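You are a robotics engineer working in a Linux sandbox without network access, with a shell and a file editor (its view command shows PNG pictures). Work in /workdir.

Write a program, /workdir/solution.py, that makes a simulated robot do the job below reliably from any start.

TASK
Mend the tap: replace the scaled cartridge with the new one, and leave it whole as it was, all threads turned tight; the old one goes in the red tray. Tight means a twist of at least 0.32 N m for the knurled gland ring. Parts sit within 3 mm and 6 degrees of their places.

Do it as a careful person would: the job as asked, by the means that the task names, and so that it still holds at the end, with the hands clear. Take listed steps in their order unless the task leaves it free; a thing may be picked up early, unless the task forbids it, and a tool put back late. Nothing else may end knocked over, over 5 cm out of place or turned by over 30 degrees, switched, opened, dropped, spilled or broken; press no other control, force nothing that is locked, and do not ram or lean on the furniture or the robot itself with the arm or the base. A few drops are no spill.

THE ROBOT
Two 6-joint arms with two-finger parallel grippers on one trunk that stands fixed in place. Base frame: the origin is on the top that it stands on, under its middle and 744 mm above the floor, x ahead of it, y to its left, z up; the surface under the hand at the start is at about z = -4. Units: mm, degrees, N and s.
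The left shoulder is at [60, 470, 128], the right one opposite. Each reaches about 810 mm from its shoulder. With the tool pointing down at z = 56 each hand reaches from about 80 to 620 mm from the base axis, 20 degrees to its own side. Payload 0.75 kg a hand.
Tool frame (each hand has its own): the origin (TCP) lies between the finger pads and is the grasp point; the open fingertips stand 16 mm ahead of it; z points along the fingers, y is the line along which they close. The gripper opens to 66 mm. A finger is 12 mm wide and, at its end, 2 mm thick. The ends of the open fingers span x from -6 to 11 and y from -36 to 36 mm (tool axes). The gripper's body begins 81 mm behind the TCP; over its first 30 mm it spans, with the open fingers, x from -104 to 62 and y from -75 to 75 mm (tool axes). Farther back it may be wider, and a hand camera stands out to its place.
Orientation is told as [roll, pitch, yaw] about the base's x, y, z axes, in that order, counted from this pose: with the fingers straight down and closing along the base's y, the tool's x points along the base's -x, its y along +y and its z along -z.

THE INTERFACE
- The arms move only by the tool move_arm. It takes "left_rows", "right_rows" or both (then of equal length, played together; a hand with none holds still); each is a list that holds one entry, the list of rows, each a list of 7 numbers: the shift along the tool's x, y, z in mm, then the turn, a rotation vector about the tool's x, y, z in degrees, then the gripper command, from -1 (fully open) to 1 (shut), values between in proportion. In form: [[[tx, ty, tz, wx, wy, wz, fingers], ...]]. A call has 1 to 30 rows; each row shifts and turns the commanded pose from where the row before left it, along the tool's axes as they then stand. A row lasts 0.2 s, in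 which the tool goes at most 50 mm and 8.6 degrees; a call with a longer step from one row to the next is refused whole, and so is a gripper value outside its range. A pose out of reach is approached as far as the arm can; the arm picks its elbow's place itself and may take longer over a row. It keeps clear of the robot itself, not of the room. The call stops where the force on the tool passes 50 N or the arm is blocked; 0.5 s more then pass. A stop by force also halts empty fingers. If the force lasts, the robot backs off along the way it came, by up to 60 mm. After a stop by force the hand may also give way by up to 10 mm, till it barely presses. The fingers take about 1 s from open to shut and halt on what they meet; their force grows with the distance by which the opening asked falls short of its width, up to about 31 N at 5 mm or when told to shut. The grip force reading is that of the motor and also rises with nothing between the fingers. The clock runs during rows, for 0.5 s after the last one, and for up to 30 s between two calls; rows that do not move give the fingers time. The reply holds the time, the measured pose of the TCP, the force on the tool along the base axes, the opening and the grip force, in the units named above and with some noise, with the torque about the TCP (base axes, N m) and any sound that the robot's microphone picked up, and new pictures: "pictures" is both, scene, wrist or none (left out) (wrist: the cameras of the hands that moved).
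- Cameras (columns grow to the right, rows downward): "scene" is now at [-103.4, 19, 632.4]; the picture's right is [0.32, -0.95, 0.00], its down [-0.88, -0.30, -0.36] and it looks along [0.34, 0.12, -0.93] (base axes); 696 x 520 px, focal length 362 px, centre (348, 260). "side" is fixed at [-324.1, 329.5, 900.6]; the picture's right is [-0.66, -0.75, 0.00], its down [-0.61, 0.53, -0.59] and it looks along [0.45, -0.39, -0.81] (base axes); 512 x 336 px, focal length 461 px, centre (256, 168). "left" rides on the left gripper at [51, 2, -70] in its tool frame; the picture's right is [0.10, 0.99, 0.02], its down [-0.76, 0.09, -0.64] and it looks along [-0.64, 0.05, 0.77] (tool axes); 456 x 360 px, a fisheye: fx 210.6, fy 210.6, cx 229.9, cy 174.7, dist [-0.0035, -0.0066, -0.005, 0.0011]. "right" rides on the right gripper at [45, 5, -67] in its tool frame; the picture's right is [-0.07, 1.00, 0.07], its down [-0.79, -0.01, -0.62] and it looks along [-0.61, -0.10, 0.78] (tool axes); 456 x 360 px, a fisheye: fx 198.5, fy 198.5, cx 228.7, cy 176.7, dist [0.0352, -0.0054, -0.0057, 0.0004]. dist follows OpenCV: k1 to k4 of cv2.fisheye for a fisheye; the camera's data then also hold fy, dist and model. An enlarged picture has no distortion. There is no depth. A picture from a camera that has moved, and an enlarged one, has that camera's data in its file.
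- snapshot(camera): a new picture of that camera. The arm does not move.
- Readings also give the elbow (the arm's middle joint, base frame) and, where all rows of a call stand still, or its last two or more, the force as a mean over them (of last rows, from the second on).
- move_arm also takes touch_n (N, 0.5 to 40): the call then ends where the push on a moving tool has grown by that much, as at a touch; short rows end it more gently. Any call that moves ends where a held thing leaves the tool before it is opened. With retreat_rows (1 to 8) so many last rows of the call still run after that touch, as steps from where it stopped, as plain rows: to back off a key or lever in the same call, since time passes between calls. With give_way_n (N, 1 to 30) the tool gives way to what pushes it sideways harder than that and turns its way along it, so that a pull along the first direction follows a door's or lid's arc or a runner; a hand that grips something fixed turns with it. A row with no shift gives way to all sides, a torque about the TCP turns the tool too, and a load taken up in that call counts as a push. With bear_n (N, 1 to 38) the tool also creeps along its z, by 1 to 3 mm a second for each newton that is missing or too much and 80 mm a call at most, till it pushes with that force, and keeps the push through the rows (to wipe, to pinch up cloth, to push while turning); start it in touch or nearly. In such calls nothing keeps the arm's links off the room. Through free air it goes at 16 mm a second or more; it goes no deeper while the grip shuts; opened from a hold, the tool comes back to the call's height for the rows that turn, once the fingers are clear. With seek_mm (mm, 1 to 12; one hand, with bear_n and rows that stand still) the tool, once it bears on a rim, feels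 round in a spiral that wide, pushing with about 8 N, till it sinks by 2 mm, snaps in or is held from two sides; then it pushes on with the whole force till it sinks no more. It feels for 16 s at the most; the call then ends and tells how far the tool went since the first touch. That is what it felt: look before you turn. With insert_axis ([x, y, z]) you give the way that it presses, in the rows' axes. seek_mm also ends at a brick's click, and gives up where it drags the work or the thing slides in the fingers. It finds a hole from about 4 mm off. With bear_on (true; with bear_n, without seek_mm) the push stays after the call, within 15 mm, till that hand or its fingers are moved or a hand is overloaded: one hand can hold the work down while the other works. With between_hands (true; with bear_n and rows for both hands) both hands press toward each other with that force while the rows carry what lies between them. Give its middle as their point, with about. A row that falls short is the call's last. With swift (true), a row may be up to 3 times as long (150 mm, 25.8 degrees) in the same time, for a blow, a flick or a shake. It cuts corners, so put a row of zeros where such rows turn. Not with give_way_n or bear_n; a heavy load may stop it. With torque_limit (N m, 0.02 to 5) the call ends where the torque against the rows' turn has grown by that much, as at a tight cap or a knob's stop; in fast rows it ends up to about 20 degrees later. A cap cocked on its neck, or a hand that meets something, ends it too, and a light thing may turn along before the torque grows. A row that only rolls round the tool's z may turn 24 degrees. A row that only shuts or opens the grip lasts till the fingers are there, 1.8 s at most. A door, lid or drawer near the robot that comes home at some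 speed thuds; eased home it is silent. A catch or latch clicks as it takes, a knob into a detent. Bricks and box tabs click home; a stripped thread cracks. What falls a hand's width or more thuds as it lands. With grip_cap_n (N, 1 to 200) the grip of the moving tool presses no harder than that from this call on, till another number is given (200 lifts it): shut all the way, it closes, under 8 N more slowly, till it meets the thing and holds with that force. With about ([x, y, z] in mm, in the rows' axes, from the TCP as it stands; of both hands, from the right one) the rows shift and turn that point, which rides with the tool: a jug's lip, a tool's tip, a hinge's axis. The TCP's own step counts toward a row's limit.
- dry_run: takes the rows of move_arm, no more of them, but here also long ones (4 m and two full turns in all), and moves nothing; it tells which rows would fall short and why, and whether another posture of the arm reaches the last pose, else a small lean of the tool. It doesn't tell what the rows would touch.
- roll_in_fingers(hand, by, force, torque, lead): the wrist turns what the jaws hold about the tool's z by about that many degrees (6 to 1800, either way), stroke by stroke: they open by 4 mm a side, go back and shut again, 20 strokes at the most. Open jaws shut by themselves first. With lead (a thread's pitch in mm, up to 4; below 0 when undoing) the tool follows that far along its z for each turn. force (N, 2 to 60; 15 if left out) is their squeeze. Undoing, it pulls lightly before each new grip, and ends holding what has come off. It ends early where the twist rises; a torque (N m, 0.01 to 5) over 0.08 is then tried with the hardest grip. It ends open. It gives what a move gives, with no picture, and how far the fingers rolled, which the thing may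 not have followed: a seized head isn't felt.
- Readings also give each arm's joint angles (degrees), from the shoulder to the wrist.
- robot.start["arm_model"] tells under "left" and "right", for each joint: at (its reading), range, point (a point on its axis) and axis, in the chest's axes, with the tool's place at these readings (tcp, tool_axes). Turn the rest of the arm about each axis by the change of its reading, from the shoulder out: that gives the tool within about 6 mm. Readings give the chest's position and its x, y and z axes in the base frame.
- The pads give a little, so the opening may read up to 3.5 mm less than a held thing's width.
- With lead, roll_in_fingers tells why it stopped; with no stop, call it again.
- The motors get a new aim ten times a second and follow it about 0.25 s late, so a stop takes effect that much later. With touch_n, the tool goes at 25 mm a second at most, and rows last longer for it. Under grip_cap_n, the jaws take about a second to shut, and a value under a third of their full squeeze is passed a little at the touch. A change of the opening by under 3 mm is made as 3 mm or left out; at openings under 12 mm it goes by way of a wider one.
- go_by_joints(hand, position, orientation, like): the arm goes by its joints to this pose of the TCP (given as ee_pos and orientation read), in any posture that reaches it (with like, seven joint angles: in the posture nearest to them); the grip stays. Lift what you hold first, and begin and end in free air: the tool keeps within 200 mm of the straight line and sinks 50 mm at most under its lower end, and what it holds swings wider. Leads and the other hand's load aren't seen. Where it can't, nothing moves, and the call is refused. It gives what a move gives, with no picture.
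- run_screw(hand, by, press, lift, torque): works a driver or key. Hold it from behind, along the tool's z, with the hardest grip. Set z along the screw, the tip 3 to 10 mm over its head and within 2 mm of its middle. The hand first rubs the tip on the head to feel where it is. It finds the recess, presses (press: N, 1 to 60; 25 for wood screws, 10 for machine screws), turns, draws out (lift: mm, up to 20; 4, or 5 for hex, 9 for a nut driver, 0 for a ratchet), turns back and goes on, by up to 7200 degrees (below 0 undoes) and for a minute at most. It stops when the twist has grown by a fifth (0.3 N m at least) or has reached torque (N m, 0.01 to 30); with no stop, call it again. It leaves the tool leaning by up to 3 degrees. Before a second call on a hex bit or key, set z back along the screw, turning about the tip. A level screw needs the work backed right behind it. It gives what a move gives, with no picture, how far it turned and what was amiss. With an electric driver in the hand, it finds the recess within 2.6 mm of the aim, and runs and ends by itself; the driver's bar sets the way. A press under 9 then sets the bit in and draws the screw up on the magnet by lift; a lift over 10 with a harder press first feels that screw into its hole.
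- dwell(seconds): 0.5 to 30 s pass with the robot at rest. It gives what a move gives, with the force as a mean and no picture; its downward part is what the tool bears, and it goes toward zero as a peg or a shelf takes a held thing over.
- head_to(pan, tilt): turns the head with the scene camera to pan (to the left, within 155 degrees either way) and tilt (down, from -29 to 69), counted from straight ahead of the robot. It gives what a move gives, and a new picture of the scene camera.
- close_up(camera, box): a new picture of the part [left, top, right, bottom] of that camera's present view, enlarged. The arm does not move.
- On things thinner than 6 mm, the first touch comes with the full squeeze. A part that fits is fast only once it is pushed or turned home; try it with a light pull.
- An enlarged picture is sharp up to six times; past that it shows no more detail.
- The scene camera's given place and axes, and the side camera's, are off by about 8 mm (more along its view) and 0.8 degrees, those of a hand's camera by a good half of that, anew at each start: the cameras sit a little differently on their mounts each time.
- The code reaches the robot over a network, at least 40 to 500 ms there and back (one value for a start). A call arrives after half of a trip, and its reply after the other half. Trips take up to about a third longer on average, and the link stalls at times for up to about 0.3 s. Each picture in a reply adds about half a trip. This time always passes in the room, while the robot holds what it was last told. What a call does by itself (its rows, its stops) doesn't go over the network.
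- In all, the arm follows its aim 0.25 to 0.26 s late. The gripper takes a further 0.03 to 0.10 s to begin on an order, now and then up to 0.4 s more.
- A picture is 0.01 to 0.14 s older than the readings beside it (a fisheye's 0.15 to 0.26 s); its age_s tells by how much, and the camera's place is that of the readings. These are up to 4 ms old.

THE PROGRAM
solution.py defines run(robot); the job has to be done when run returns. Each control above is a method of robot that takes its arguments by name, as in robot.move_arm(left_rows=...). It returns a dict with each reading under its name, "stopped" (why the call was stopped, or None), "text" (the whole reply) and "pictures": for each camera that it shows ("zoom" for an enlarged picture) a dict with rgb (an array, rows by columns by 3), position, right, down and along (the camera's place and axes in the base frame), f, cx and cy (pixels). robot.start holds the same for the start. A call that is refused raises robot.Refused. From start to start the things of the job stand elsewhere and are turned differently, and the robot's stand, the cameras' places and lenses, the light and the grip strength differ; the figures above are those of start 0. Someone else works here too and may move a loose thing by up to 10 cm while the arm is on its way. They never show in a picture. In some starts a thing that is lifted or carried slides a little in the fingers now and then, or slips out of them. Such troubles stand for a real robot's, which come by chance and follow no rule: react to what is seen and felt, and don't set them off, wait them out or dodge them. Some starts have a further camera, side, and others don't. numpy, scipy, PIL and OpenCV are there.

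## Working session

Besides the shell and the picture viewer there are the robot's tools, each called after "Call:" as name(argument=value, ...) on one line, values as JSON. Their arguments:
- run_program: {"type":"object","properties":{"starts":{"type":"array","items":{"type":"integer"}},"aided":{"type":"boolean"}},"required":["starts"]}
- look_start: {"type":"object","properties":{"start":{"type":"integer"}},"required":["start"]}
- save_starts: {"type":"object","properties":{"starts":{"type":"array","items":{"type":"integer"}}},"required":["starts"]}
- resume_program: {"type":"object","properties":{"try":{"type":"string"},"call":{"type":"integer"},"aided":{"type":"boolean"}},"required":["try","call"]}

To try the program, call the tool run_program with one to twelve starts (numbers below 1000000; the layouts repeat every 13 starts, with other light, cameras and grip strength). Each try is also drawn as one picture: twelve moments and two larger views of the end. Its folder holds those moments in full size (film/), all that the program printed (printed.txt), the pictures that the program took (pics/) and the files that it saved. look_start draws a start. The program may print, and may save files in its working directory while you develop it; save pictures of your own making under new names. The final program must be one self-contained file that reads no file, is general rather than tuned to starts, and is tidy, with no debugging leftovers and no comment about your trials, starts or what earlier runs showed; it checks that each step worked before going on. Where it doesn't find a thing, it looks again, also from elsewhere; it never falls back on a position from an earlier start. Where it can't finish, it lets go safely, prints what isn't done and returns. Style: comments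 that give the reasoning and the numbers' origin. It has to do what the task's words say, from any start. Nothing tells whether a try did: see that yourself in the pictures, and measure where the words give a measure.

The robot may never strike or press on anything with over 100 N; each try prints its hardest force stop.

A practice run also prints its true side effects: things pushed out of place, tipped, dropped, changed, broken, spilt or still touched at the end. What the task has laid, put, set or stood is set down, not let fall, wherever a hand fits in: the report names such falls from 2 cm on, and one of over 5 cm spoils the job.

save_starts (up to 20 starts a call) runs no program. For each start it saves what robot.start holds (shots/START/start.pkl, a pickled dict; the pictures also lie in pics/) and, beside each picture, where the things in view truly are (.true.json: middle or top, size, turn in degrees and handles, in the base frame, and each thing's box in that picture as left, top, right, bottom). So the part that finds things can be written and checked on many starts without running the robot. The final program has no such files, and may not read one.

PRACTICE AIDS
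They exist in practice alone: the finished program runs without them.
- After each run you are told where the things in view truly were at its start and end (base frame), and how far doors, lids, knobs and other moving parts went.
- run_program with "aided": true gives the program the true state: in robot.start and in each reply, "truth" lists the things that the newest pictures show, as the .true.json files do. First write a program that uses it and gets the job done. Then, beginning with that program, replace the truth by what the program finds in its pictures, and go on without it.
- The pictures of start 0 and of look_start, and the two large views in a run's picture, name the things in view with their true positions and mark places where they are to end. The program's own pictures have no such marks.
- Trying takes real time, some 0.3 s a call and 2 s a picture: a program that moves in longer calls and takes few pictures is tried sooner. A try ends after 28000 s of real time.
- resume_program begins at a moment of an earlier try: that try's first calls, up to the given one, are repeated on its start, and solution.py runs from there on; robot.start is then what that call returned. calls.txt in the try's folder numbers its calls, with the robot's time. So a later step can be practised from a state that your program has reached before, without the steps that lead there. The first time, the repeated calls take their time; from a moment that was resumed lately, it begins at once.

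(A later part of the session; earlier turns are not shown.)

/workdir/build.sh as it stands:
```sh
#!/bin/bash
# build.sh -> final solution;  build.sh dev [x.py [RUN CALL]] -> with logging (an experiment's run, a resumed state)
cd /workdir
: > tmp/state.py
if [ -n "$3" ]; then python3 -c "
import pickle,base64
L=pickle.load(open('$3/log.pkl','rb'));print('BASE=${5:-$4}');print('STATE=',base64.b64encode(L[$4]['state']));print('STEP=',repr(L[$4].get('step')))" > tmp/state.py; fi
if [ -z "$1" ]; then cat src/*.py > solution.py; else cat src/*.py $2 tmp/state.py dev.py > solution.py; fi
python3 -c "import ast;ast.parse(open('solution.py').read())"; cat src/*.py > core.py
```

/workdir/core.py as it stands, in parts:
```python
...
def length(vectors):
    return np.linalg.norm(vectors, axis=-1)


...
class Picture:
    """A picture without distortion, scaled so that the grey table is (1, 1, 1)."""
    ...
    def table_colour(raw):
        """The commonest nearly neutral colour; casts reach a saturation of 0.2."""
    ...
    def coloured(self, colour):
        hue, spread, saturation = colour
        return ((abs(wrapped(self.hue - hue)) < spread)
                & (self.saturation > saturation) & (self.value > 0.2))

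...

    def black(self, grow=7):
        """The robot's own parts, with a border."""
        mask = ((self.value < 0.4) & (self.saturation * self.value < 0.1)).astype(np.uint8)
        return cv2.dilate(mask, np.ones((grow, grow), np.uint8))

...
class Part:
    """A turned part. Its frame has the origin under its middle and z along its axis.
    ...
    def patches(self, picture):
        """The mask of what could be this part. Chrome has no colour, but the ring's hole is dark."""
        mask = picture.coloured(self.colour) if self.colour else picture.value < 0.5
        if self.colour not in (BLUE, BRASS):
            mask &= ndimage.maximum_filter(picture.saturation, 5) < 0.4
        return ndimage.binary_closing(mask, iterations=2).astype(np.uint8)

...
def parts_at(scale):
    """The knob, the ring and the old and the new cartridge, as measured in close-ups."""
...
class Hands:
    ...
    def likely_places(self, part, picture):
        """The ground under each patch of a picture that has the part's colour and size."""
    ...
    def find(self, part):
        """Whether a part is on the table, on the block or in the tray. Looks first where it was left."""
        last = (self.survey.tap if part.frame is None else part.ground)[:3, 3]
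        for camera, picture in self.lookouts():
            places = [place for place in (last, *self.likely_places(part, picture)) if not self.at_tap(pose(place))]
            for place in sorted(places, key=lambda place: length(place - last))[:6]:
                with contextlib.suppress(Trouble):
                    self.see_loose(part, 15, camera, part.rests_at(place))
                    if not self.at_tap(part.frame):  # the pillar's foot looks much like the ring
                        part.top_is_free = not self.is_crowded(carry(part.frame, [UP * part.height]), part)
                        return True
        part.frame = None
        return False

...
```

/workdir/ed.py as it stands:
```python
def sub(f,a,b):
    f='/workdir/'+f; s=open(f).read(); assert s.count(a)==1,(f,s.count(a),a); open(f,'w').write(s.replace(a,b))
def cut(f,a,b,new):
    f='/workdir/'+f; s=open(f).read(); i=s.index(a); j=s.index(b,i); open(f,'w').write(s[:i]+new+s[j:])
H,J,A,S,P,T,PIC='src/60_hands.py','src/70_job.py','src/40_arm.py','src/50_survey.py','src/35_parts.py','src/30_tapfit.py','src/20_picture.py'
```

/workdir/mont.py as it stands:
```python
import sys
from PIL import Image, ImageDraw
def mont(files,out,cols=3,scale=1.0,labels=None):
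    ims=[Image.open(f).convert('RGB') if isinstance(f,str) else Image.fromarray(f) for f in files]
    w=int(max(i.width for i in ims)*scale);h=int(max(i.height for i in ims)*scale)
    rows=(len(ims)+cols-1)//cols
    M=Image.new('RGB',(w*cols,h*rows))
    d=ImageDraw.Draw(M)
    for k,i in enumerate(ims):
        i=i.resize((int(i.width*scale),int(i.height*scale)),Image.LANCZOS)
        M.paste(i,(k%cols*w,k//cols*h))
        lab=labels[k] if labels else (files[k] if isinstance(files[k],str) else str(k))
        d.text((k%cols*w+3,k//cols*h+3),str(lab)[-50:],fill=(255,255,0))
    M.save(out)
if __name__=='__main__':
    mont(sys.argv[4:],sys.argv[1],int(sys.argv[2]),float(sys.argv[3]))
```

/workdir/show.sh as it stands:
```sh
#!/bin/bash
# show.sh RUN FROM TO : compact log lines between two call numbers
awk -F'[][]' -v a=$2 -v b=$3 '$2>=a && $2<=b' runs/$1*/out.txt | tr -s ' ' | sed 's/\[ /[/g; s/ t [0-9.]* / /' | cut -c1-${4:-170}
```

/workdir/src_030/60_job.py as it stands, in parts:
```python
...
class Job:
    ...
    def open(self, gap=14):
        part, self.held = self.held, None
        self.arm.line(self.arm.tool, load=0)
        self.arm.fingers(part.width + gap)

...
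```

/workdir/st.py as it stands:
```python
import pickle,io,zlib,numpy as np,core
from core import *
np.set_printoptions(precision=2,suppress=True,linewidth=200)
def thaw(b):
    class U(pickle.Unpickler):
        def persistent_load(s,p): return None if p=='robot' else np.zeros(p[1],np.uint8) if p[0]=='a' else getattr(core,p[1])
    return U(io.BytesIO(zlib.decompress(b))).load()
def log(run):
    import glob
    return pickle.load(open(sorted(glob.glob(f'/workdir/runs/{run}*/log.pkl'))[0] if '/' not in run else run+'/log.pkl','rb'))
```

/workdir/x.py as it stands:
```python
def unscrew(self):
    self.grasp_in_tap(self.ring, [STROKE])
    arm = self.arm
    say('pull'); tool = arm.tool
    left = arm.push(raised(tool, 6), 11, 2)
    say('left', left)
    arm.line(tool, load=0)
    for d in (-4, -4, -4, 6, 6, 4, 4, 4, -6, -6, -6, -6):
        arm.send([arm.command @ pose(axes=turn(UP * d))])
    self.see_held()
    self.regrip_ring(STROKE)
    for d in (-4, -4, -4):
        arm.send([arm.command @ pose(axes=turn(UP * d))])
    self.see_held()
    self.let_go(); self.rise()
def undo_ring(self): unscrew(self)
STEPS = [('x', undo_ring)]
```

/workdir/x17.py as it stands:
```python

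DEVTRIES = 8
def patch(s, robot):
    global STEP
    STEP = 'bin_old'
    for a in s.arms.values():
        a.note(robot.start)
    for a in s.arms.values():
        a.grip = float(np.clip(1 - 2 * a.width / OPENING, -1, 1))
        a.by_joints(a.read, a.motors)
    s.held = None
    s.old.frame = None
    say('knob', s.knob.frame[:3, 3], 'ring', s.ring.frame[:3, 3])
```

```bash
cd /workdir && ./show.sh 069_start781246 272 350 190
```

```text
[272] l [275.2 394.1 334. ] [-0.5 -0.9 -20. ] F [3.9 -3.1 3.2] Tz 0.08 w 33.0 0.1
[272] r [271.8 -394.2 334.1] [-0.3 -0.4 20.1] F [-1.4 -0.3 -3.7] Tz 0.04 w 33.4 0.0
[273] l [275.5 394.6 334. ] [-0.6 -0.9 -19.9] F [0.5 0.2 5.2] Tz -0.05 w 33.0 0.0
[274] r [271.8 -394.2 334.1] [-0.3 -0.4 20.1] F [0.1 -0.1 4.7] Tz 0.03 w 33.4 0.1
[274] knob [96. -256. 3.04] ring [24. -198. 2.23]
[274] ===== bin_old
[277] SEE loose scaled share 0.94 moved [1.94 1.85 4.5 ] [4.35 -0.3 ] centre [28.2 174.1 21. ] tilt 81.7
[279] l [275.5 394.6 334. ] [-0.6 -0.9 -19.9] F [0.8 -0.3 5.3] Tz -0.02 w 29.0 0.1
[281] l [14.5 174.5 240.3] [-0.8 0.2 6. ] F [-0.3 0.2 5.7] Tz 0.01 w 29.0 0.0
[282] l [12.5 152.5 189.8] [-0.3 0.4 55.4] F [0.2 -2.1 6.5] Tz -0.05 w 29.0 0.0
[283] l [13.4 151.9 113.2] [-0.2 0. 56.2] F [0.6 -2.8 5.5] Tz 0.05 w 29.0 0.0
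[284] SEE loose scaled share 0.88 moved [2.27 -2.43 -5.94] [-0.64 -0.54] centre [29.7 179.9 19.4] tilt 81.5
[285] l [16. 157.4 64.8] [-0. -0. 56.3] F [-1.2 -1.6 6. ] Tz 0.04 w 29.0 0.1
[286] SEE loose scaled share 0.83 moved [3.55 1.7 -0.34] [0.02 -0.51] centre [31.1 178.9 18.9] tilt 81.5
[287] l [15.9 157.5 63.6] [-0.1 0.2 56.3] F [-0.2 -2.8 5.3] Tz 0.09 w 14.9 0.0
[288] l [16.6 155.5 41. ] [-0.2 0.5 56.1] F [-0.9 -1.1 11.7] Tz -0.01 w 15.1 0.0
[289] l [16.2 152.9 40.5] [-0.6 1.3 56.2] F [0.4 -2.5 28.7] Tz -0.04 w 15.3 0.5
[289] TROUBLE the left hand has landed on something ['bin_old', 'fetch', 'pick_up', 'come_down']
[290] l [15.5 153.5 184.3] [-0.3 0.7 56. ] F [-0.8 -0.9 -9.2] Tz -0.1 w 14.9 0.0
[290] ===== bin_old
[292] l [154.5 259.8 332.1] [0.2 -0.4 -65.4] F [1.6 -5.4 0.4] Tz 0.02 w 14.9 0.0
[293] l [275. 391.7 334.2] [0.1 -0.9 -19.7] F [6.7 -4.9 7.2] Tz 0.04 w 14.9 0.1
[296] SEE loose scaled share 0.94 moved [2.48 3.17 7.41] [4.59 -0.35] centre [27.9 172.1 20.9] tilt 81.7
[298] l [275. 391.8 334.2] [0.1 -0.9 -19.7] F [7.2 -2.8 6.8] Tz 0.05 w 40.9 0.1
[300] l [20. 162.5 183.9] [-0.2 0.4 -124.3] F [0.8 -1.1 5.2] Tz 0.07 w 40.9 0.0
[301] l [22. 163.5 106.7] [-0.1 0.5 -124.4] F [0.2 -1. 7. ] Tz 0.13 w 40.9 0.0
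[302] SEE loose scaled share 0.8 moved [0.87 -0.04 -6.64] [-0.66 -0.02] centre [31.8 177.3 20.4] tilt 82.0
[303] l [25.4 168.5 59.6] [-0.1 0.2 -124. ] F [-0.4 -1.2 7. ] Tz -0.02 w 40.9 0.1
[304] SEE loose scaled share 0.84 moved [3.35 0.43 -0.94] [-0.08 -0.62] centre [32.5 177.4 19. ] tilt 81.4
[305] l [25.8 169.3 58.1] [-0.1 0.1 -124. ] F [0.5 -1.4 3.5] Tz 0.08 w 27.1 0.1
[306] l [26.2 167.9 34.1] [-0.1 -0. -123.9] F [-1.4 -1.5 5.8] Tz -0.03 w 27.1 0.0
[307] l [26.4 168.5 29.3] [-0.1 0. -123.7] F [0.3 -2.2 6.5] Tz -0.08 w 27.1 0.1
[308] SEE loose scaled share 0.81 moved [4.51 -1.61 -1.47] [1.43 -0.68] centre [31. 179.5 17.8] tilt 81.3
[309] l [26.4 168.6 28.9] [-0.1 0.1 -123.7] F [0.1 -1. 7.1] Tz 0.06 w 18.3 30.8
[310] l [26.4 170.8 36.7] [-0.4 0.8 -123.7] F [-0.1 -0.3 -9.9] Tz 0.04 w 18.3 30.7
[311] SEE held scaled share 0.65 moved [4.46 0.18 -2.25] [0. -0.] centre [33.9 181.9 25.3] tilt 82.8
[312] l [25.8 172. 185.3] [-0.6 1. -124. ] F [0. -0.7 -8.3] Tz -0.05 w 18.3 30.6
[314] l [26.4 177.6 187.2] [0. -0. 70.9] F [-2. -13. 2.5] Tz 0.01 w 18.3 30.6
[315] l [57. 175.7 187.5] [-0.1 0.1 79.3] F [-1.2 -11. 0.7] Tz -0.04 w 18.3 31.3
[317] l [58.2 176.1 55.3] [0.1 0.1 79.2] F [-0.5 -1.6 5.9] Tz 0.0 w 18.3 31.3
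[318] SEE held scaled share 0.67 moved [-0.07 0.03 -0.06] [0. -0.] centre [55.5 163. 43.8] tilt 82.1
[319] l [58.2 176.5 39. ] [0. 0.4 79.3] F [0.7 -1.1 4.8] Tz 0.08 w 18.3 31.3
[320] l [58.1 176.3 38. ] [0. 0.1 79.3] F [2.3 11.1 -0.9] Tz 0.05 w 18.3 31.2
[321] l [58.1 176.1 36.7] [-0. 0.1 79.2] F [0. 0. 4.7] Tz 0.08 w 18.3 30.7
[322] l [58.2 175.3 35.8] [-0. 0.3 79.1] F [-0.1 -2. 6.6] Tz 0.11 w 18.3 31.4
[323] l [58.4 176.7 35. ] [-0. 0.1 79.2] F [1.1 -1.8 5.6] Tz 0.03 w 18.3 31.3
[324] l [58.3 177.3 32.7] [0. -0.3 79.3] F [0.7 7.4 2.6] Tz 0.02 w 18.3 30.5
[325] l [58. 176.7 32.6] [0. -0.1 79.2] F [-0.1 0.6 5.5] Tz 0.1 w 18.3 31.6
[326] l [58. 176.6 30.8] [0. -0.1 79.2] F [0.8 1.2 3. ] Tz -0.01 w 18.3 30.2
[327] l [58. 176. 30.] [-0. 0.2 79.1] F [0.2 -2.8 5.3] Tz 0.05 w 18.3 31.3
[328] l [57.8 176.1 29.7] [0. 0. 79.3] F [0.7 0.6 4.7] Tz 0.06 w 18.3 30.8
[329] l [57.7 176. 29.2] [-0.1 0.1 79.2] F [0.8 -3.6 11.8] Tz 0.11 w 18.3 31.3
[330] l [57.7 175.9 29.1] [0. 0.1 79.3] F [0.6 -2.6 -0.1] Tz 0.04 w 18.3 31.0
[331] l [57.6 175.9 29.1] [0. 0.1 79.3] F [1.1 -2.1 -2. ] Tz -0.03 w 33.4 0.0
[332] l [56.2 176.6 187.5] [-0. -0. 79.] F [-0.3 -0.4 -8.6] Tz -0.05 w 33.4 0.1
[334] l [129.6 253.3 335. ] [0.2 -1.1 -71.9] F [2. -8.4 6.5] Tz -0.04 w 33.4 0.1
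[335] l [273.6 391.3 336.3] [0.2 -1.3 -20.1] F [7.5 -4. 9. ] Tz -0.01 w 33.4 0.0
[336] ===== insert_new
[338] SEE loose new share 0.42 moved [1.36 0.78 13.4 ] [3.37 0.09] centre [153.1 -125.5 44.6] tilt 82.1
[339] SEE loose new share 0.34 moved [-1.6 17.18 -11.93] [2.51 0.01] centre [148.3 -117.1 44. ] tilt 82.0
[340] SEE loose new share 0.18 moved [1.01 9.42 8.13] [-0.19 -0.02] centre [134.9 -79.8 44.3] tilt 82.0
[341] SEE loose new share 0.0 moved [0. 0. 0.] [0. 0.] centre [84.5 -91.2 33.9] tilt 0.0
[342] SEE loose new share 0.89 moved [-3.1 3.02 0.36] [-0.34 -0.41] centre [178.5 -264.1 34.3] tilt 0.5
[344] r [271.7 -394.2 333.9] [-0.3 -0.4 20.1] F [0.5 0.8 4.3] Tz -0.02 w 41.4 0.0
[346] r [178.8 -265.7 195.7] [0.2 -0.1 -82.6] F [6.1 8.6 5.8] Tz 0.01 w 41.4 0.0
[347] r [178.4 -266.6 189. ] [0.2 -0.1 -89.9] F [5.4 8.3 5.7] Tz 0.02 w 41.4 0.1
[348] r [178.4 -266.2 100.3] [0.3 0.1 -89.7] F [-0.5 1.2 7.2] Tz -0.04 w 41.4 0.0
[349] SEE loose new share 0.69 moved [0.29 -2.57 -2.34] [-0.11 -0.02] centre [175.9 -264.3 31.6] tilt 0.1
[350] r [176.7 -266.6 85.7] [0.3 0.1 -89.7] F [1.3 1. 7.5] Tz 0.01 w 41.4 0.1
```

```bash
cd /workdir && sed -e "s/'bin_old'/'screw_ring'/" -e "/s.old.frame = None/d" x17.py > x18.py && ./build.sh dev x18.py runs/067_start511208 284 326
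```

```text
(no output)
```

Call:
resume_program(try="066_start511208", call=326)

```text
start 511208: the program ran to its end; ended at 1283 s after 418 calls; force stops 0; side effects: none; picture: runs/070_start511208/film.png
truly, at the start (base frame, mm): new cartridge middle [63.0, -52.0, 26.0], turned -111.0 degrees; knurled gland ring middle [93.0, 119.0, 92.0], turned -154.0 degrees; blue tap knob middle [93.0, 119.0, 122.0], turned -105.0 degrees; red tray top [248.0, 371.0, -1.0], turned -137.0 degrees; red tray middle [248.0, 371.0, 11.0], turned -137.0 degrees
truly, at the end (base frame, mm): new cartridge middle [93.0, 119.0, 94.0], turned -26.0 degrees; knurled gland ring middle [-83.0, 43.0, 3.0], turned 14.0 degrees; blue tap knob middle [-16.0, 188.0, 7.0], turned -125.0 degrees; scaled cartridge middle [244.0, 371.0, 30.0], turned 70.0 degrees; red tray top [248.0, 371.0, -1.0], turned -137.0 degrees; red tray middle [248.0, 371.0, 11.0], turned -137.0 degrees; leaflet middle [283.0, -86.0, 122.0], turned -87.0 degrees
377 screw_ring Trouble: the fingers missed the gland ring
428 screw_ring Trouble: the fingers missed the gland ring
479 screw_ring Trouble: the fingers missed the gland ring
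530 screw_ring Trouble: the fingers missed the gland ring
581 screw_ring Trouble: the fingers missed the gland ring
633 screw_ring Trouble: the fingers missed the gland ring
686 screw_ring Trouble: the fingers missed the gland ring
738 screw_ring Trouble: the fingers missed the gland ring
Not done: screw the gland ring tight; press the knob on; leave the old cartridge in the red tray
```

```bash
cd /workdir && ./show.sh 070_start511208 326 380 170; cat p2.py
```

```text
[326] l [274.5 392.7 336.5] [-0.1 -1.1 -19.9] F [-3. -0.4 -6.8] Tz 0.07 w 66.0 0.1
[326] r [273.9 -391.7 326.3] [0.2 0.2 19.9] F [5.4 2.7 2. ] Tz 0.0 w 66.0 0.0
[327] l [274.6 392.9 336.6] [-0.1 -1.1 -19.9] F [0.7 0.2 5.6] Tz 0.01 w 66.0 0.0
[328] r [273.9 -391.8 326.3] [0.1 0.2 19.9] F [-0.8 0.3 2.8] Tz -0.02 w 66.0 0.0
[328] knob [-12. 178. -3.2] ring [-50. 112. -3.34]
[328] ===== screw_ring
[330] SEE loose ring share 0.0 moved [0. 0. 0.] [0. 0.] centre [-50. 112. 4.5] tilt 0.0
[331] SEE loose ring share 0.09 moved [-3.3 -5.28 0.27] [0.01 0.18] centre [-94.2 224.8 4.3] tilt 0.2
[332] SEE loose ring share 0.06 moved [-5.72 -1.91 0.03] [0.04 0.18] centre [-73.9 301.1 4. ] tilt 0.2
[333] SEE loose ring share 0.03 moved [-9.04 13.32 0.03] [0.04 -0.02] centre [-209.1 401.6 4. ] tilt 0.0
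[334] SEE loose ring share 0.12 moved [-5.62 -3.57 0.04] [0.14 0.02] centre [299.8 105.6 4. ] tilt 0.1
[335] l [274.6 392.9 336.5] [-0.1 -1.1 -19.9] F [0.4 -0.8 4.7] Tz 0.0 w 66.0 0.0
[337] l [108.1 179.9 262.7] [0.1 9.6 -80. ] F [0.2 -2.5 6.6] Tz -0.03 w 66.0 0.0
[339] SEE loose ring share 0.0 moved [0. 0. 0.] [0. 0.] centre [-50. 112. 4.5] tilt 0.0
[340] SEE loose ring share 0.1 moved [8.86 12.86 0.06] [0.1 -0.04] centre [162.2 242.8 4.1] tilt 0.1
[341] SEE loose ring share 0.12 moved [-3.63 -15.54 0.29] [-0.14 -0.06] centre [203.4 96.4 4.3] tilt 0.2
[343] l [-10.9 178.6 262.7] [0.2 9.7 -114.5] F [4.4 13.8 -7.9] Tz -0.01 w 66.0 0.1
[345] SEE loose ring share 0.0 moved [0. 0. 0.] [0. 0.] centre [-50. 112. 4.5] tilt 0.0
[346] SEE loose ring share 0.12 moved [10.2 -13.49 0.27] [-0.01 -0.01] centre [21.4 34.2 4.3] tilt 0.0
[347] SEE loose ring share 0.0 moved [0. 0. 0.] [0. 0.] centre [-152.2 149.1 4. ] tilt 0.0
[349] l [270.7 390.7 331.4] [-0.2 0.2 -19.8] F [7.9 -4.3 7.8] Tz 0.07 w 66.0 0.1
[350] r [273.9 -391.8 326.2] [0.1 0.2 19.9] F [0.5 0.5 3.5] Tz 0.02 w 66.0 0.0
[352] r [110.3 -180. 259.1] [-0. 9.7 80.1] F [-1.8 -12. -7.5] Tz 0.02 w 66.0 0.1
[354] SEE loose ring share 0.0 moved [0. 0. 0.] [0. 0.] centre [-50. 112. 4.5] tilt 0.0
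[355] SEE loose ring share 0.1 moved [6.12 -0.73 -0.11] [-0.03 0.02] centre [200. -262.8 3.9] tilt 0.0
[356] SEE loose ring share 0.16 moved [-0.18 -10.05 -15.82] [2.67 -0.14] centre [310. -166. 18.7] tilt 89.9
[357] SEE loose ring share 0.16 moved [-1.2 2.12 0.48] [0.05 0.06] centre [326.7 -193.9 4.5] tilt 0.1
[358] SEE loose ring share 0.25 moved [-0.89 -12.68 -15.54] [-3.02 -0.23] centre [340.5 -237.9 19.4] tilt 89.8
[359] SEE loose ring share 0.14 moved [10.01 -3.85 0.02] [-0.04 0.01] centre [146.1 -368.5 4. ] tilt 0.0
[361] r [-9.5 -179.4 259.6] [-0.1 9.8 115. ] F [3.7 -12.2 -9.6] Tz -0.03 w 66.0 0.0
[363] SEE loose ring share 0.06 moved [-8.24 -14.07 -0.05] [0.01 0.02] centre [-58.2 97.9 4.4] tilt 0.0
[364] SEE loose ring share 0.18 moved [-10.54 7.95 0.94] [0.42 0.03] centre [-78.4 27.7 4.9] tilt 0.4
[365] SEE loose ring share 0.13 moved [-5.65 12.58 0.32] [-0.11 0. ] centre [2.7 -34.8 4.3] tilt 0.1
[366] SEE loose ring share 0.0 moved [0. 0. 0.] [0. 0.] centre [-148.3 -148.5 4. ] tilt 0.0
[368] r [275.1 -391.4 329.5] [0.1 -0.1 20.1] F [3.3 2.3 1.2] Tz -0.03 w 66.0 0.0
[369] l [270.6 390.8 331.4] [-0.2 0.2 -19.8] F [8.5 -4.7 8.1] Tz 0.04 w 66.0 0.1
[371] l [93.8 139.7 219.7] [0.3 -0. 31.6] F [-0.3 0.9 4.4] Tz -0.02 w 66.0 0.0
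[372] l [96.3 116.6 182.1] [-0.1 0.1 65.8] F [-0.5 -3.2 6.7] Tz -0.05 w 66.0 0.0
[373] fit sight_tap share 1.0 moved [0.09 0.2 0.44] [-0.15 0.11 0.01]
[374] SEE in_tap ring share 0.19 moved [-0.98 0.94 12.2 ] [-0.01 -0.05] centre [96.3 117.8 103.3] tilt 0.1
[375] l [97.5 115.8 106.4] [-0. -0.1 66.1] F [0.4 -3.4 7.8] Tz 0.1 w 66.0 0.1
[376] l [97.3 116.4 100.6] [-0. -0.1 66.2] F [0.9 -2.4 6.2] Tz -0.03 w 66.0 0.1
[377] l [97.5 116.3 100.1] [-0.1 -0.2 66. ] F [0.8 0.8 5.6] Tz -0.06 w 32.1 33.0
[377] TROUBLE the fingers missed the gland ring ['screw_ring', 'bring', 'grasp_in_tap', 'close_on']
[378] l [97.5 116.2 100.1] [-0.1 -0.1 66. ] F [1.6 4.2 -1.8] Tz 0.02 w 32.0 33.0
[379] l [97.4 116.6 100.2] [-0.1 -0.2 66. ] F [0.9 5.6 -3.7] Tz -0.07 w 59.0 0.1
[380] l [96.5 115.5 178.6] [0.3 -0.5 65.7] F [-1.6 0.3 -9.3] Tz 0.0 w 59.0 0.1
[380] ===== screw_ring
import sys,pickle,cv2,glob
from mont import mont
ims=[];lab=[];cache={}
for a in sys.argv[3:]:
    run,idx=a.split(':')
    d=sorted(glob.glob('runs/'+run.replace('_','_start')))[0]
    L=cache.setdefault(d,None) or pickle.load(open(d+'/log.pkl','rb')); cache[d]=L
    for q in idx.split(','):
      for i in range(int(q.split('-')[0]),int(q.split('-')[-1])+1):
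        if i<len(L):
            for c,p in L[i]['r']['pictures'].items():
                im=p['rgb'].copy()
                D=L[i].get('draw',[])
                for px,sh in sorted(D,key=lambda d:d[1])[-1:] if len(D)>2 else D:
                    for x,y in px:
                        if abs(x)+abs(y)<5000: cv2.circle(im,(int(x*8),int(y*8)),8,(0,255,0) if sh>.6 else (255,0,0),-1,cv2.LINE_AA,3)
                if im.shape[1]==696: im=cv2.resize(im,(480,360),interpolation=cv2.INTER_AREA)
                ims.append(im);lab.append(f"{run.split('_')[1]}:{i} {L[i]['k'].get('camera',c)}")
mont(ims,'tmp/a.png',int(sys.argv[1]),float(sys.argv[2]),lab)
```

```bash
cd /workdir && python3 p2.py 3 1.0 070_511208:329,338,344,362,364,346
```

```text
(no output)
```

View /workdir/tmp/a.png

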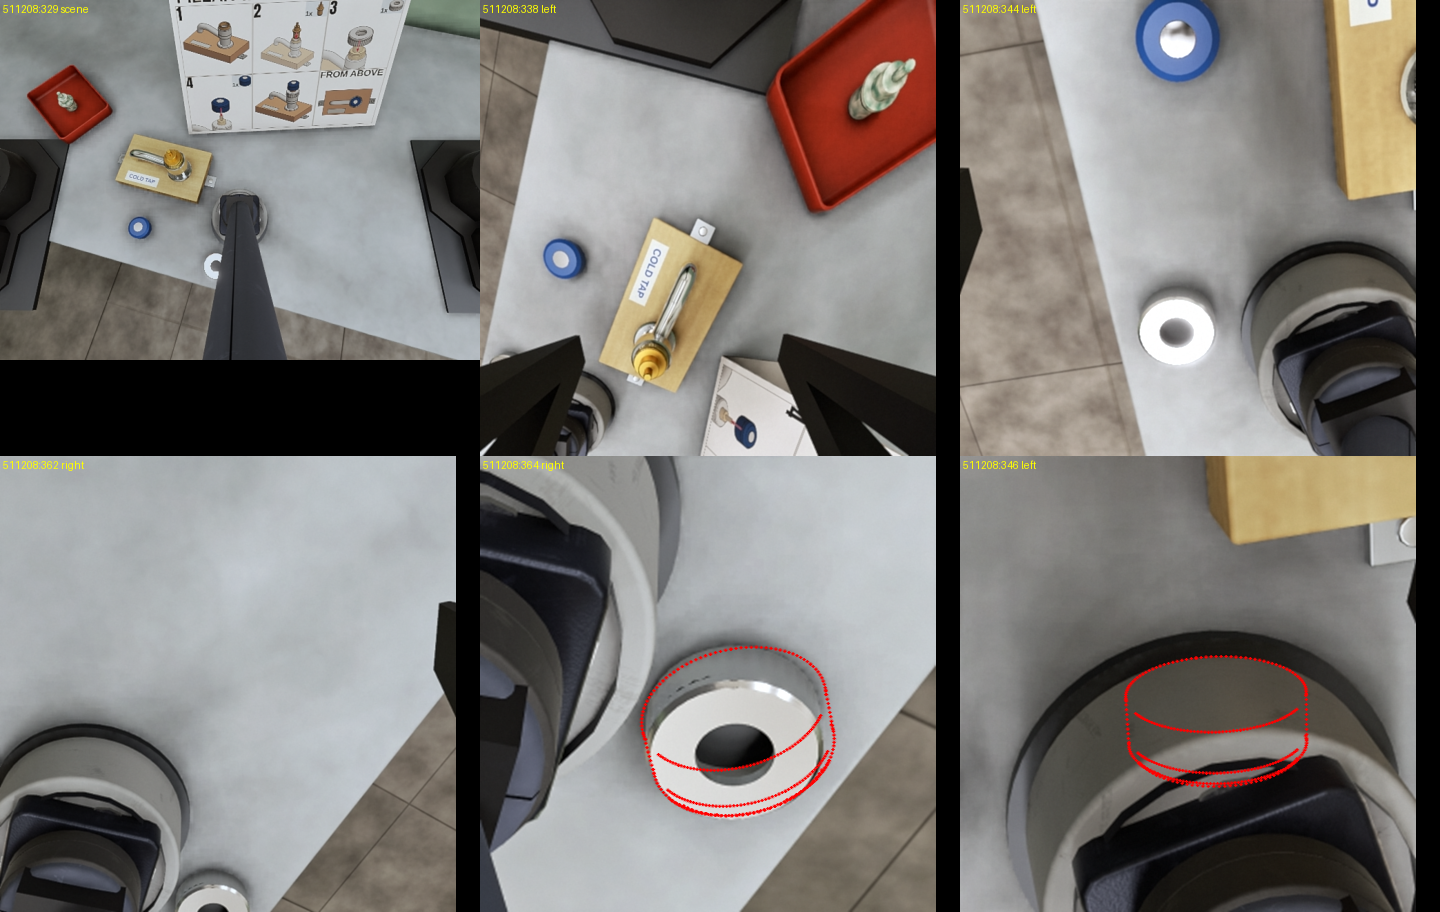

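```bash
cd /workdir && cat > tmp/v.py <<'E'
import sys; sys.path.insert(0,'/workdir')
from st import *
L=log('070_start511208')
for i,pts in ((329,[(300,385),(150,250)]),(344,[(195,325),(217,331),(217,293),(150,200)]),(338,[(25,357)]),(362,[(213,452),(195,440)])):
    d=L[i]['r']['pictures']['zoom']; p=Picture(d,L[i]['frame'])
    print(i,d['rgb'].shape,Picture.table_colour(d['rgb'].astype(np.float32)),[(p.value[y,x].round(2),d['rgb'][y,x]) for x,y in pts], (p.value>1.3).mean())
E
python3 tmp/v.py
```

```text
329 (520, 696, 3) [157.4  162.76 165.04] [(np.float32(1.44), array([215, 227, 238], dtype=uint8)), (np.float32(1.0), array([156, 162, 164], dtype=uint8))] 0.003531167108753316
344 (456, 456, 3) [158.12 157.22 155.42] [(np.float32(1.64), array([255, 255, 255], dtype=uint8)), (np.float32(0.7), array([111, 108, 110], dtype=uint8)), (np.float32(0.79), array([126, 124, 122], dtype=uint8)), (np.float32(1.3), array([200, 203, 202], dtype=uint8))] 0.16346375807940905
338 (456, 456, 3) [168.88 170.46 169.94] [(np.float32(0.9), array([163, 158, 151], dtype=uint8))] 0.02154028162511542
362 (456, 456, 3) [175.4  180.   182.56] [(np.float32(0.33), array([58, 58, 60], dtype=uint8)), (np.float32(1.15), array([202, 202, 201], dtype=uint8))] 9.137426900584795e-05
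```

```bash
cd /workdir && cat > tmp/v.py <<'E'
import sys; sys.path.insert(0,'/workdir')
from st import *
import glob,os
def newp(self, picture):
    mask = picture.value < np.maximum(ndimage.grey_closing(picture.value, 41) - 0.6, 0.5)
    mask &= ndimage.maximum_filter(picture.saturation, 5) < 0.4
    return ndimage.binary_closing(mask, iterations=2).astype(np.uint8)
oldp=Part.patches
def test(job,L,i,true,tag):
    p=Picture(L[i]['r']['pictures']['zoom'],L[i]['frame']); job.tray=None
    ring=parts_at(job.survey.scale)[1]; o=[]
    for f in (oldp,newp):
        Part.patches=f
        c=np.array(list(job.likely_places(ring,p))).reshape(-1,3)
        o.append((len(c), round(length((c-true)[:,:2]).min()) if len(c) else None))
    print(tag,i,o)
L=log('070_start511208'); job=thaw(L[328]['state'])
for i in (329,338,344,362): test(job,L,i,[-83,43,0],'mast')
for f in sorted(glob.glob('runs/0[56]*/log.pkl'))[-70:]:
    L=pickle.load(open(f,'rb'))
    for i,e in enumerate(L):
        if e.get('step')=='screw_ring':
            try: job=thaw(e['state'])
            except Exception as x: break
            j=next((j for j in range(i+1,len(L)) if L[j]['n']=='close_up'),None)
            if j and L[j]['k']['camera']=='scene' and job.ring.frame is not None: test(job,L,j,job.ring.frame[:3,3],f[5:-8])
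            break
E
python3 tmp/v.py
```

```text
mast 329 [(4, 187), (6, 178)]
mast 338 [(2, 298), (3, 273)]
mast 344 [(2, 94), (3, 2)]
mast 362 [(3, 28), (3, 28)]
052_start185 318 [(5, 1), (15, 0)]
052_start186 326 [(2, 3), (5, 3)]
052_start187 347 [(2, 1), (5, 0)]
052_start188 479 [(4, 3), (7, 4)]
053_start178 293 [(3, 2), (11, 2)]
053_start189 355 [(5, 0), (7, 1)]
053_start190 337 [(4, 3), (9, 3)]
053_start191 285 [(2, 2), (11, 2)]
053_start192 318 [(1, 1), (3, 1)]
053_start193 322 [(2, 1), (5, 1)]
053_start194 368 [(5, 3), (7, 3)]
053_start195 349 [(2, 1), (6, 2)]
053_start196 515 [(4, 0), (10, 0)]
053_start197 338 [(5, 2), (11, 2)]
053_start198 435 [(2, 1), (4, 1)]
053_start199 303 [(3, 2), (9, 2)]
054_start191 285 [(3, 2), (11, 2)]
055_start200 337 [(3, 1), (6, 1)]
055_start201 445 [(4, 0), (9, 0)]
055_start202 311 [(7, 5), (8, 5)]
055_start203 337 [(2, 1), (5, 1)]
055_start204 302 [(4, 2), (10, 3)]
055_start205 337 [(5, 3), (5, 3)]
055_start206 323 [(2, 1), (6, 1)]
055_start207 313 [(7, 2), (9, 2)]
055_start208 333 [(2, 0), (6, 8)]
055_start209 539 [(2, 3), (7, 3)]
055_start210 319 [(5, 3), (10, 3)]
055_start217 294 [(2, 112), (7, 3)]
056_start204 302 [(4, 2), (10, 3)]
057_start211 336 [(4, 3), (16, 3)]
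057_start212 310 [(2, 4), (4, 4)]
057_start213 373 [(3, 1), (9, 1)]
057_start214 461 [(2, 1), (6, 1)]
057_start215 329 [(5, 0), (9, 0)]
057_start216 328 [(2, 1), (4, 2)]
057_start217 307 [(2, 112), (6, 1)]
057_start218 327 [(2, 2), (4, 2)]
057_start219 333 [(3, 2), (6, 2)]
057_start220 315 [(3, 4), (5, 4)]
057_start222 600 [(7, 2), (10, 2)]
057_start230 286 [(6, 1), (12, 2)]
058_start221 326 [(1, 2), (6, 2)]
058_start223 320 [(6, 1), (12, 1)]
058_start224 347 [(2, 2), (13, 2)]
058_start225 318 [(1, 4), (9, 4)]
058_start226 329 [(4, 6), (7, 6)]
058_start227 313 [(2, 3), (6, 3)]
058_start228 323 [(3, 1), (7, 1)]
058_start229 349 [(5, 2), (5, 2)]
058_start231 327 [(2, 1), (4, 1)]
058_start232 338 [(4, 4), (8, 4)]
058_start233 311 [(3, 2), (6, 2)]
058_start243 311 [(8, 5), (15, 5)]
061_start20417 340 [(6, 1), (9, 1)]
061_start47203 313 [(4, 1), (8, 1)]
062_start144 768 [(2, 350), (9, 6)]
067_start402713 310 [(2, 2), (4, 2)]
067_start511208 287 [(6, 1), (7, 1)]
067_start781246 355 [(3, 4), (5, 4)]
067_start820775 362 [(5, 2), (7, 2)]
068_start402713 512 [(2, 2), (4, 2)]
069_start781246 413 [(2, 20), (4, 20)]
```

```bash
cd /workdir && python3 - <<'E'
from ed import *
sub(P,'''        """The mask of what could be this part. Chrome has no colour, but the ring's hole is dark."""
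        mask = picture.coloured(self.colour) if self.colour else picture.value < 0.5
''','''        """The mask of what could be this part. Chrome has no colour, but the ring has a hole."""
        mask = picture.coloured(self.colour) if self.colour else picture.holes()
''')
sub(PIC,'''    def black(self, grow=7):''','''    def holes(self):
        """What is dark, or up to 40 pixels wide and much darker than a glare round it."""
        return self.value < np.maximum(ndimage.grey_closing(self.value, 41) - 0.6, 0.5)

    def black(self, grow=7):''')
sub(H,"length(place - last))[:6]","length(place - last))[:8]")
E
./build.sh dev x18.py runs/067_start511208 284 326
```

```text
(no output)
```

Call:
resume_program(try="066_start511208", call=326)

```text
start 511208: the program ran to its end; ended at 904 s after 222 calls; force stops 0; side effects: none; picture: runs/071_start511208/film.png
truly, at the start (base frame, mm): new cartridge middle [63.0, -52.0, 26.0], turned -111.0 degrees; knurled gland ring middle [93.0, 119.0, 92.0], turned -154.0 degrees; blue tap knob middle [93.0, 119.0, 122.0], turned -105.0 degrees; red tray top [248.0, 371.0, -1.0], turned -137.0 degrees; red tray middle [248.0, 371.0, 11.0], turned -137.0 degrees
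truly, at the end (base frame, mm): new cartridge middle [93.0, 119.0, 93.0], turned -27.0 degrees; knurled gland ring middle [93.0, 119.0, 90.0], turned -19.0 degrees; blue tap knob middle [93.0, 119.0, 122.0], turned -104.0 degrees; scaled cartridge middle [244.0, 371.0, 30.0], turned 70.0 degrees; red tray top [248.0, 371.0, -1.0], turned -137.0 degrees; red tray middle [248.0, 371.0, 11.0], turned -137.0 degrees; leaflet middle [283.0, -86.0, 122.0], turned -87.0 degrees
The tap is mended.
```

```bash
cd /workdir && ./show.sh 071_start511208 340 385 170
```

```text
[340] l [107.7 179.7 263.1] [0. 9.5 -80. ] F [-0.5 -2.9 7. ] Tz 0.0 w 66.0 0.0
[342] SEE loose ring share 0.0 moved [0. 0. 0.] [0. 0.] centre [-50. 112. 4.5] tilt 0.0
[343] SEE loose ring share 0.1 moved [8.01 -11.41 0.27] [0.02 -0.01] centre [114.4 228.5 4.3] tilt 0.0
[344] SEE loose ring share 0.1 moved [8.84 13.17 0.12] [0.05 -0.04] centre [162.3 242.9 4.1] tilt 0.1
[345] SEE loose ring share 0.09 moved [-0.85 -14.27 0.09] [-0.01 -0.09] centre [206. 97.6 4.1] tilt 0.1
[347] l [-11.5 179.2 261.9] [0.1 9.9 -115. ] F [3.7 14.1 -7.9] Tz -0.01 w 66.0 0.1
[349] SEE loose ring share 0.0 moved [0. 0. 0.] [0. 0.] centre [-50. 112. 4.5] tilt 0.0
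[350] SEE loose ring share 0.67 moved [0.74 0.89 -1.94] [0.69 -0.03] centre [-80.3 43.5 2.1] tilt 0.7
[356] l [-11.5 179.2 261.9] [0.1 9.9 -115. ] F [3. 13.9 -9.2] Tz -0.01 w 66.0 0.1
[362] l [-85. 44.8 181.9] [0.1 19.9 162. ] F [9.1 15.4 -4. ] Tz 0.18 w 66.0 0.0
[363] l [-85.6 45. 91.2] [-0.2 19.7 162.3] F [-1.4 -1.7 5.1] Tz 0.14 w 66.0 0.1
[364] SEE loose ring share 0.6 moved [-2.06 -0.19 -5.29] [0.02 0.03] centre [-78.2 43.1 -1.3] tilt 0.0
[365] l [-83.3 45.2 43.5] [-0.2 20.1 161.6] F [-3.5 -3.7 5.9] Tz 0.15 w 66.0 0.1
[366] SEE loose ring share 0.65 moved [-0.2 0.65 -4.87] [0.05 -0.26] centre [-78.2 42.4 -0.9] tilt 0.3
[367] l [-83.3 44.2 18.9] [-0. 20.2 161.9] F [-2.4 -2.9 5.4] Tz 0.15 w 66.0 0.0
[368] l [-82.9 44.3 11.8] [-0.2 20. 161.7] F [-1.5 0.8 4.8] Tz 0.11 w 66.0 0.1
[369] l [-82.5 43.2 11.8] [-0. 19.9 161.7] F [-3.5 -6.7 -1.9] Tz 0.13 w 66.0 0.1
[370] SEE loose ring share 0.75 moved [-0.17 -0.13 -5.29] [0.01 0.26] centre [-78.1 42.5 -1.3] tilt 0.3
[371] l [-82.5 43. 11.8] [-0. 19.9 161.7] F [-2.9 -3.4 -0.2] Tz 0.06 w 44.1 33.1
[372] l [-81.9 44.4 17.2] [-1.1 20. 161.3] F [0.8 2.8 -9.9] Tz -0.16 w 44.1 32.7
[373] SEE held ring share 0.62 moved [-0.12 -0.06 -4.05] [-0. -0.] centre [-77.6 43.3 5.3] tilt 1.0
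[374] l [-82.3 44.3 177.4] [-1.6 20.2 161. ] F [0.6 0.4 -10.5] Tz -0.11 w 44.1 32.6
[376] l [257.9 367. 332.3] [-0. -0.4 -27.2] F [4.4 -3.1 2.3] Tz 0.03 w 44.1 33.1
[377] l [269.4 393. 332.6] [-0. -0.4 -19.9] F [4.8 -3.7 1.5] Tz 0.01 w 44.1 32.9
[380] l [-54. 115.2 182.2] [0.1 19.4 -127.3] F [5.2 17.2 -6.3] Tz 0.1 w 44.1 32.3
[382] l [-52.8 115.1 36.8] [0.2 19.7 -127.5] F [-1.9 -3.8 4.9] Tz 0.05 w 44.1 32.6
[383] SEE held ring share 0.75 moved [-1.2 -0.01 1.2 ] [-0. 0.] centre [-49.4 119.6 26.1] tilt 0.4
[384] l [-53.1 114. 20.2] [0.1 19.9 -127.4] F [-1.4 -4.9 5.3] Tz 0.01 w 44.1 33.0
[385] l [-53.3 115. 19.7] [-0.1 20. -127.5] F [-3.1 -6.8 2.4] Tz 0.03 w 44.1 32.8
```

```bash
cd /workdir && cp -r src src_072 && echo "DEVTRIES = 8" > x19.py && ./build.sh dev x19.py
```

```text
(no output)
```

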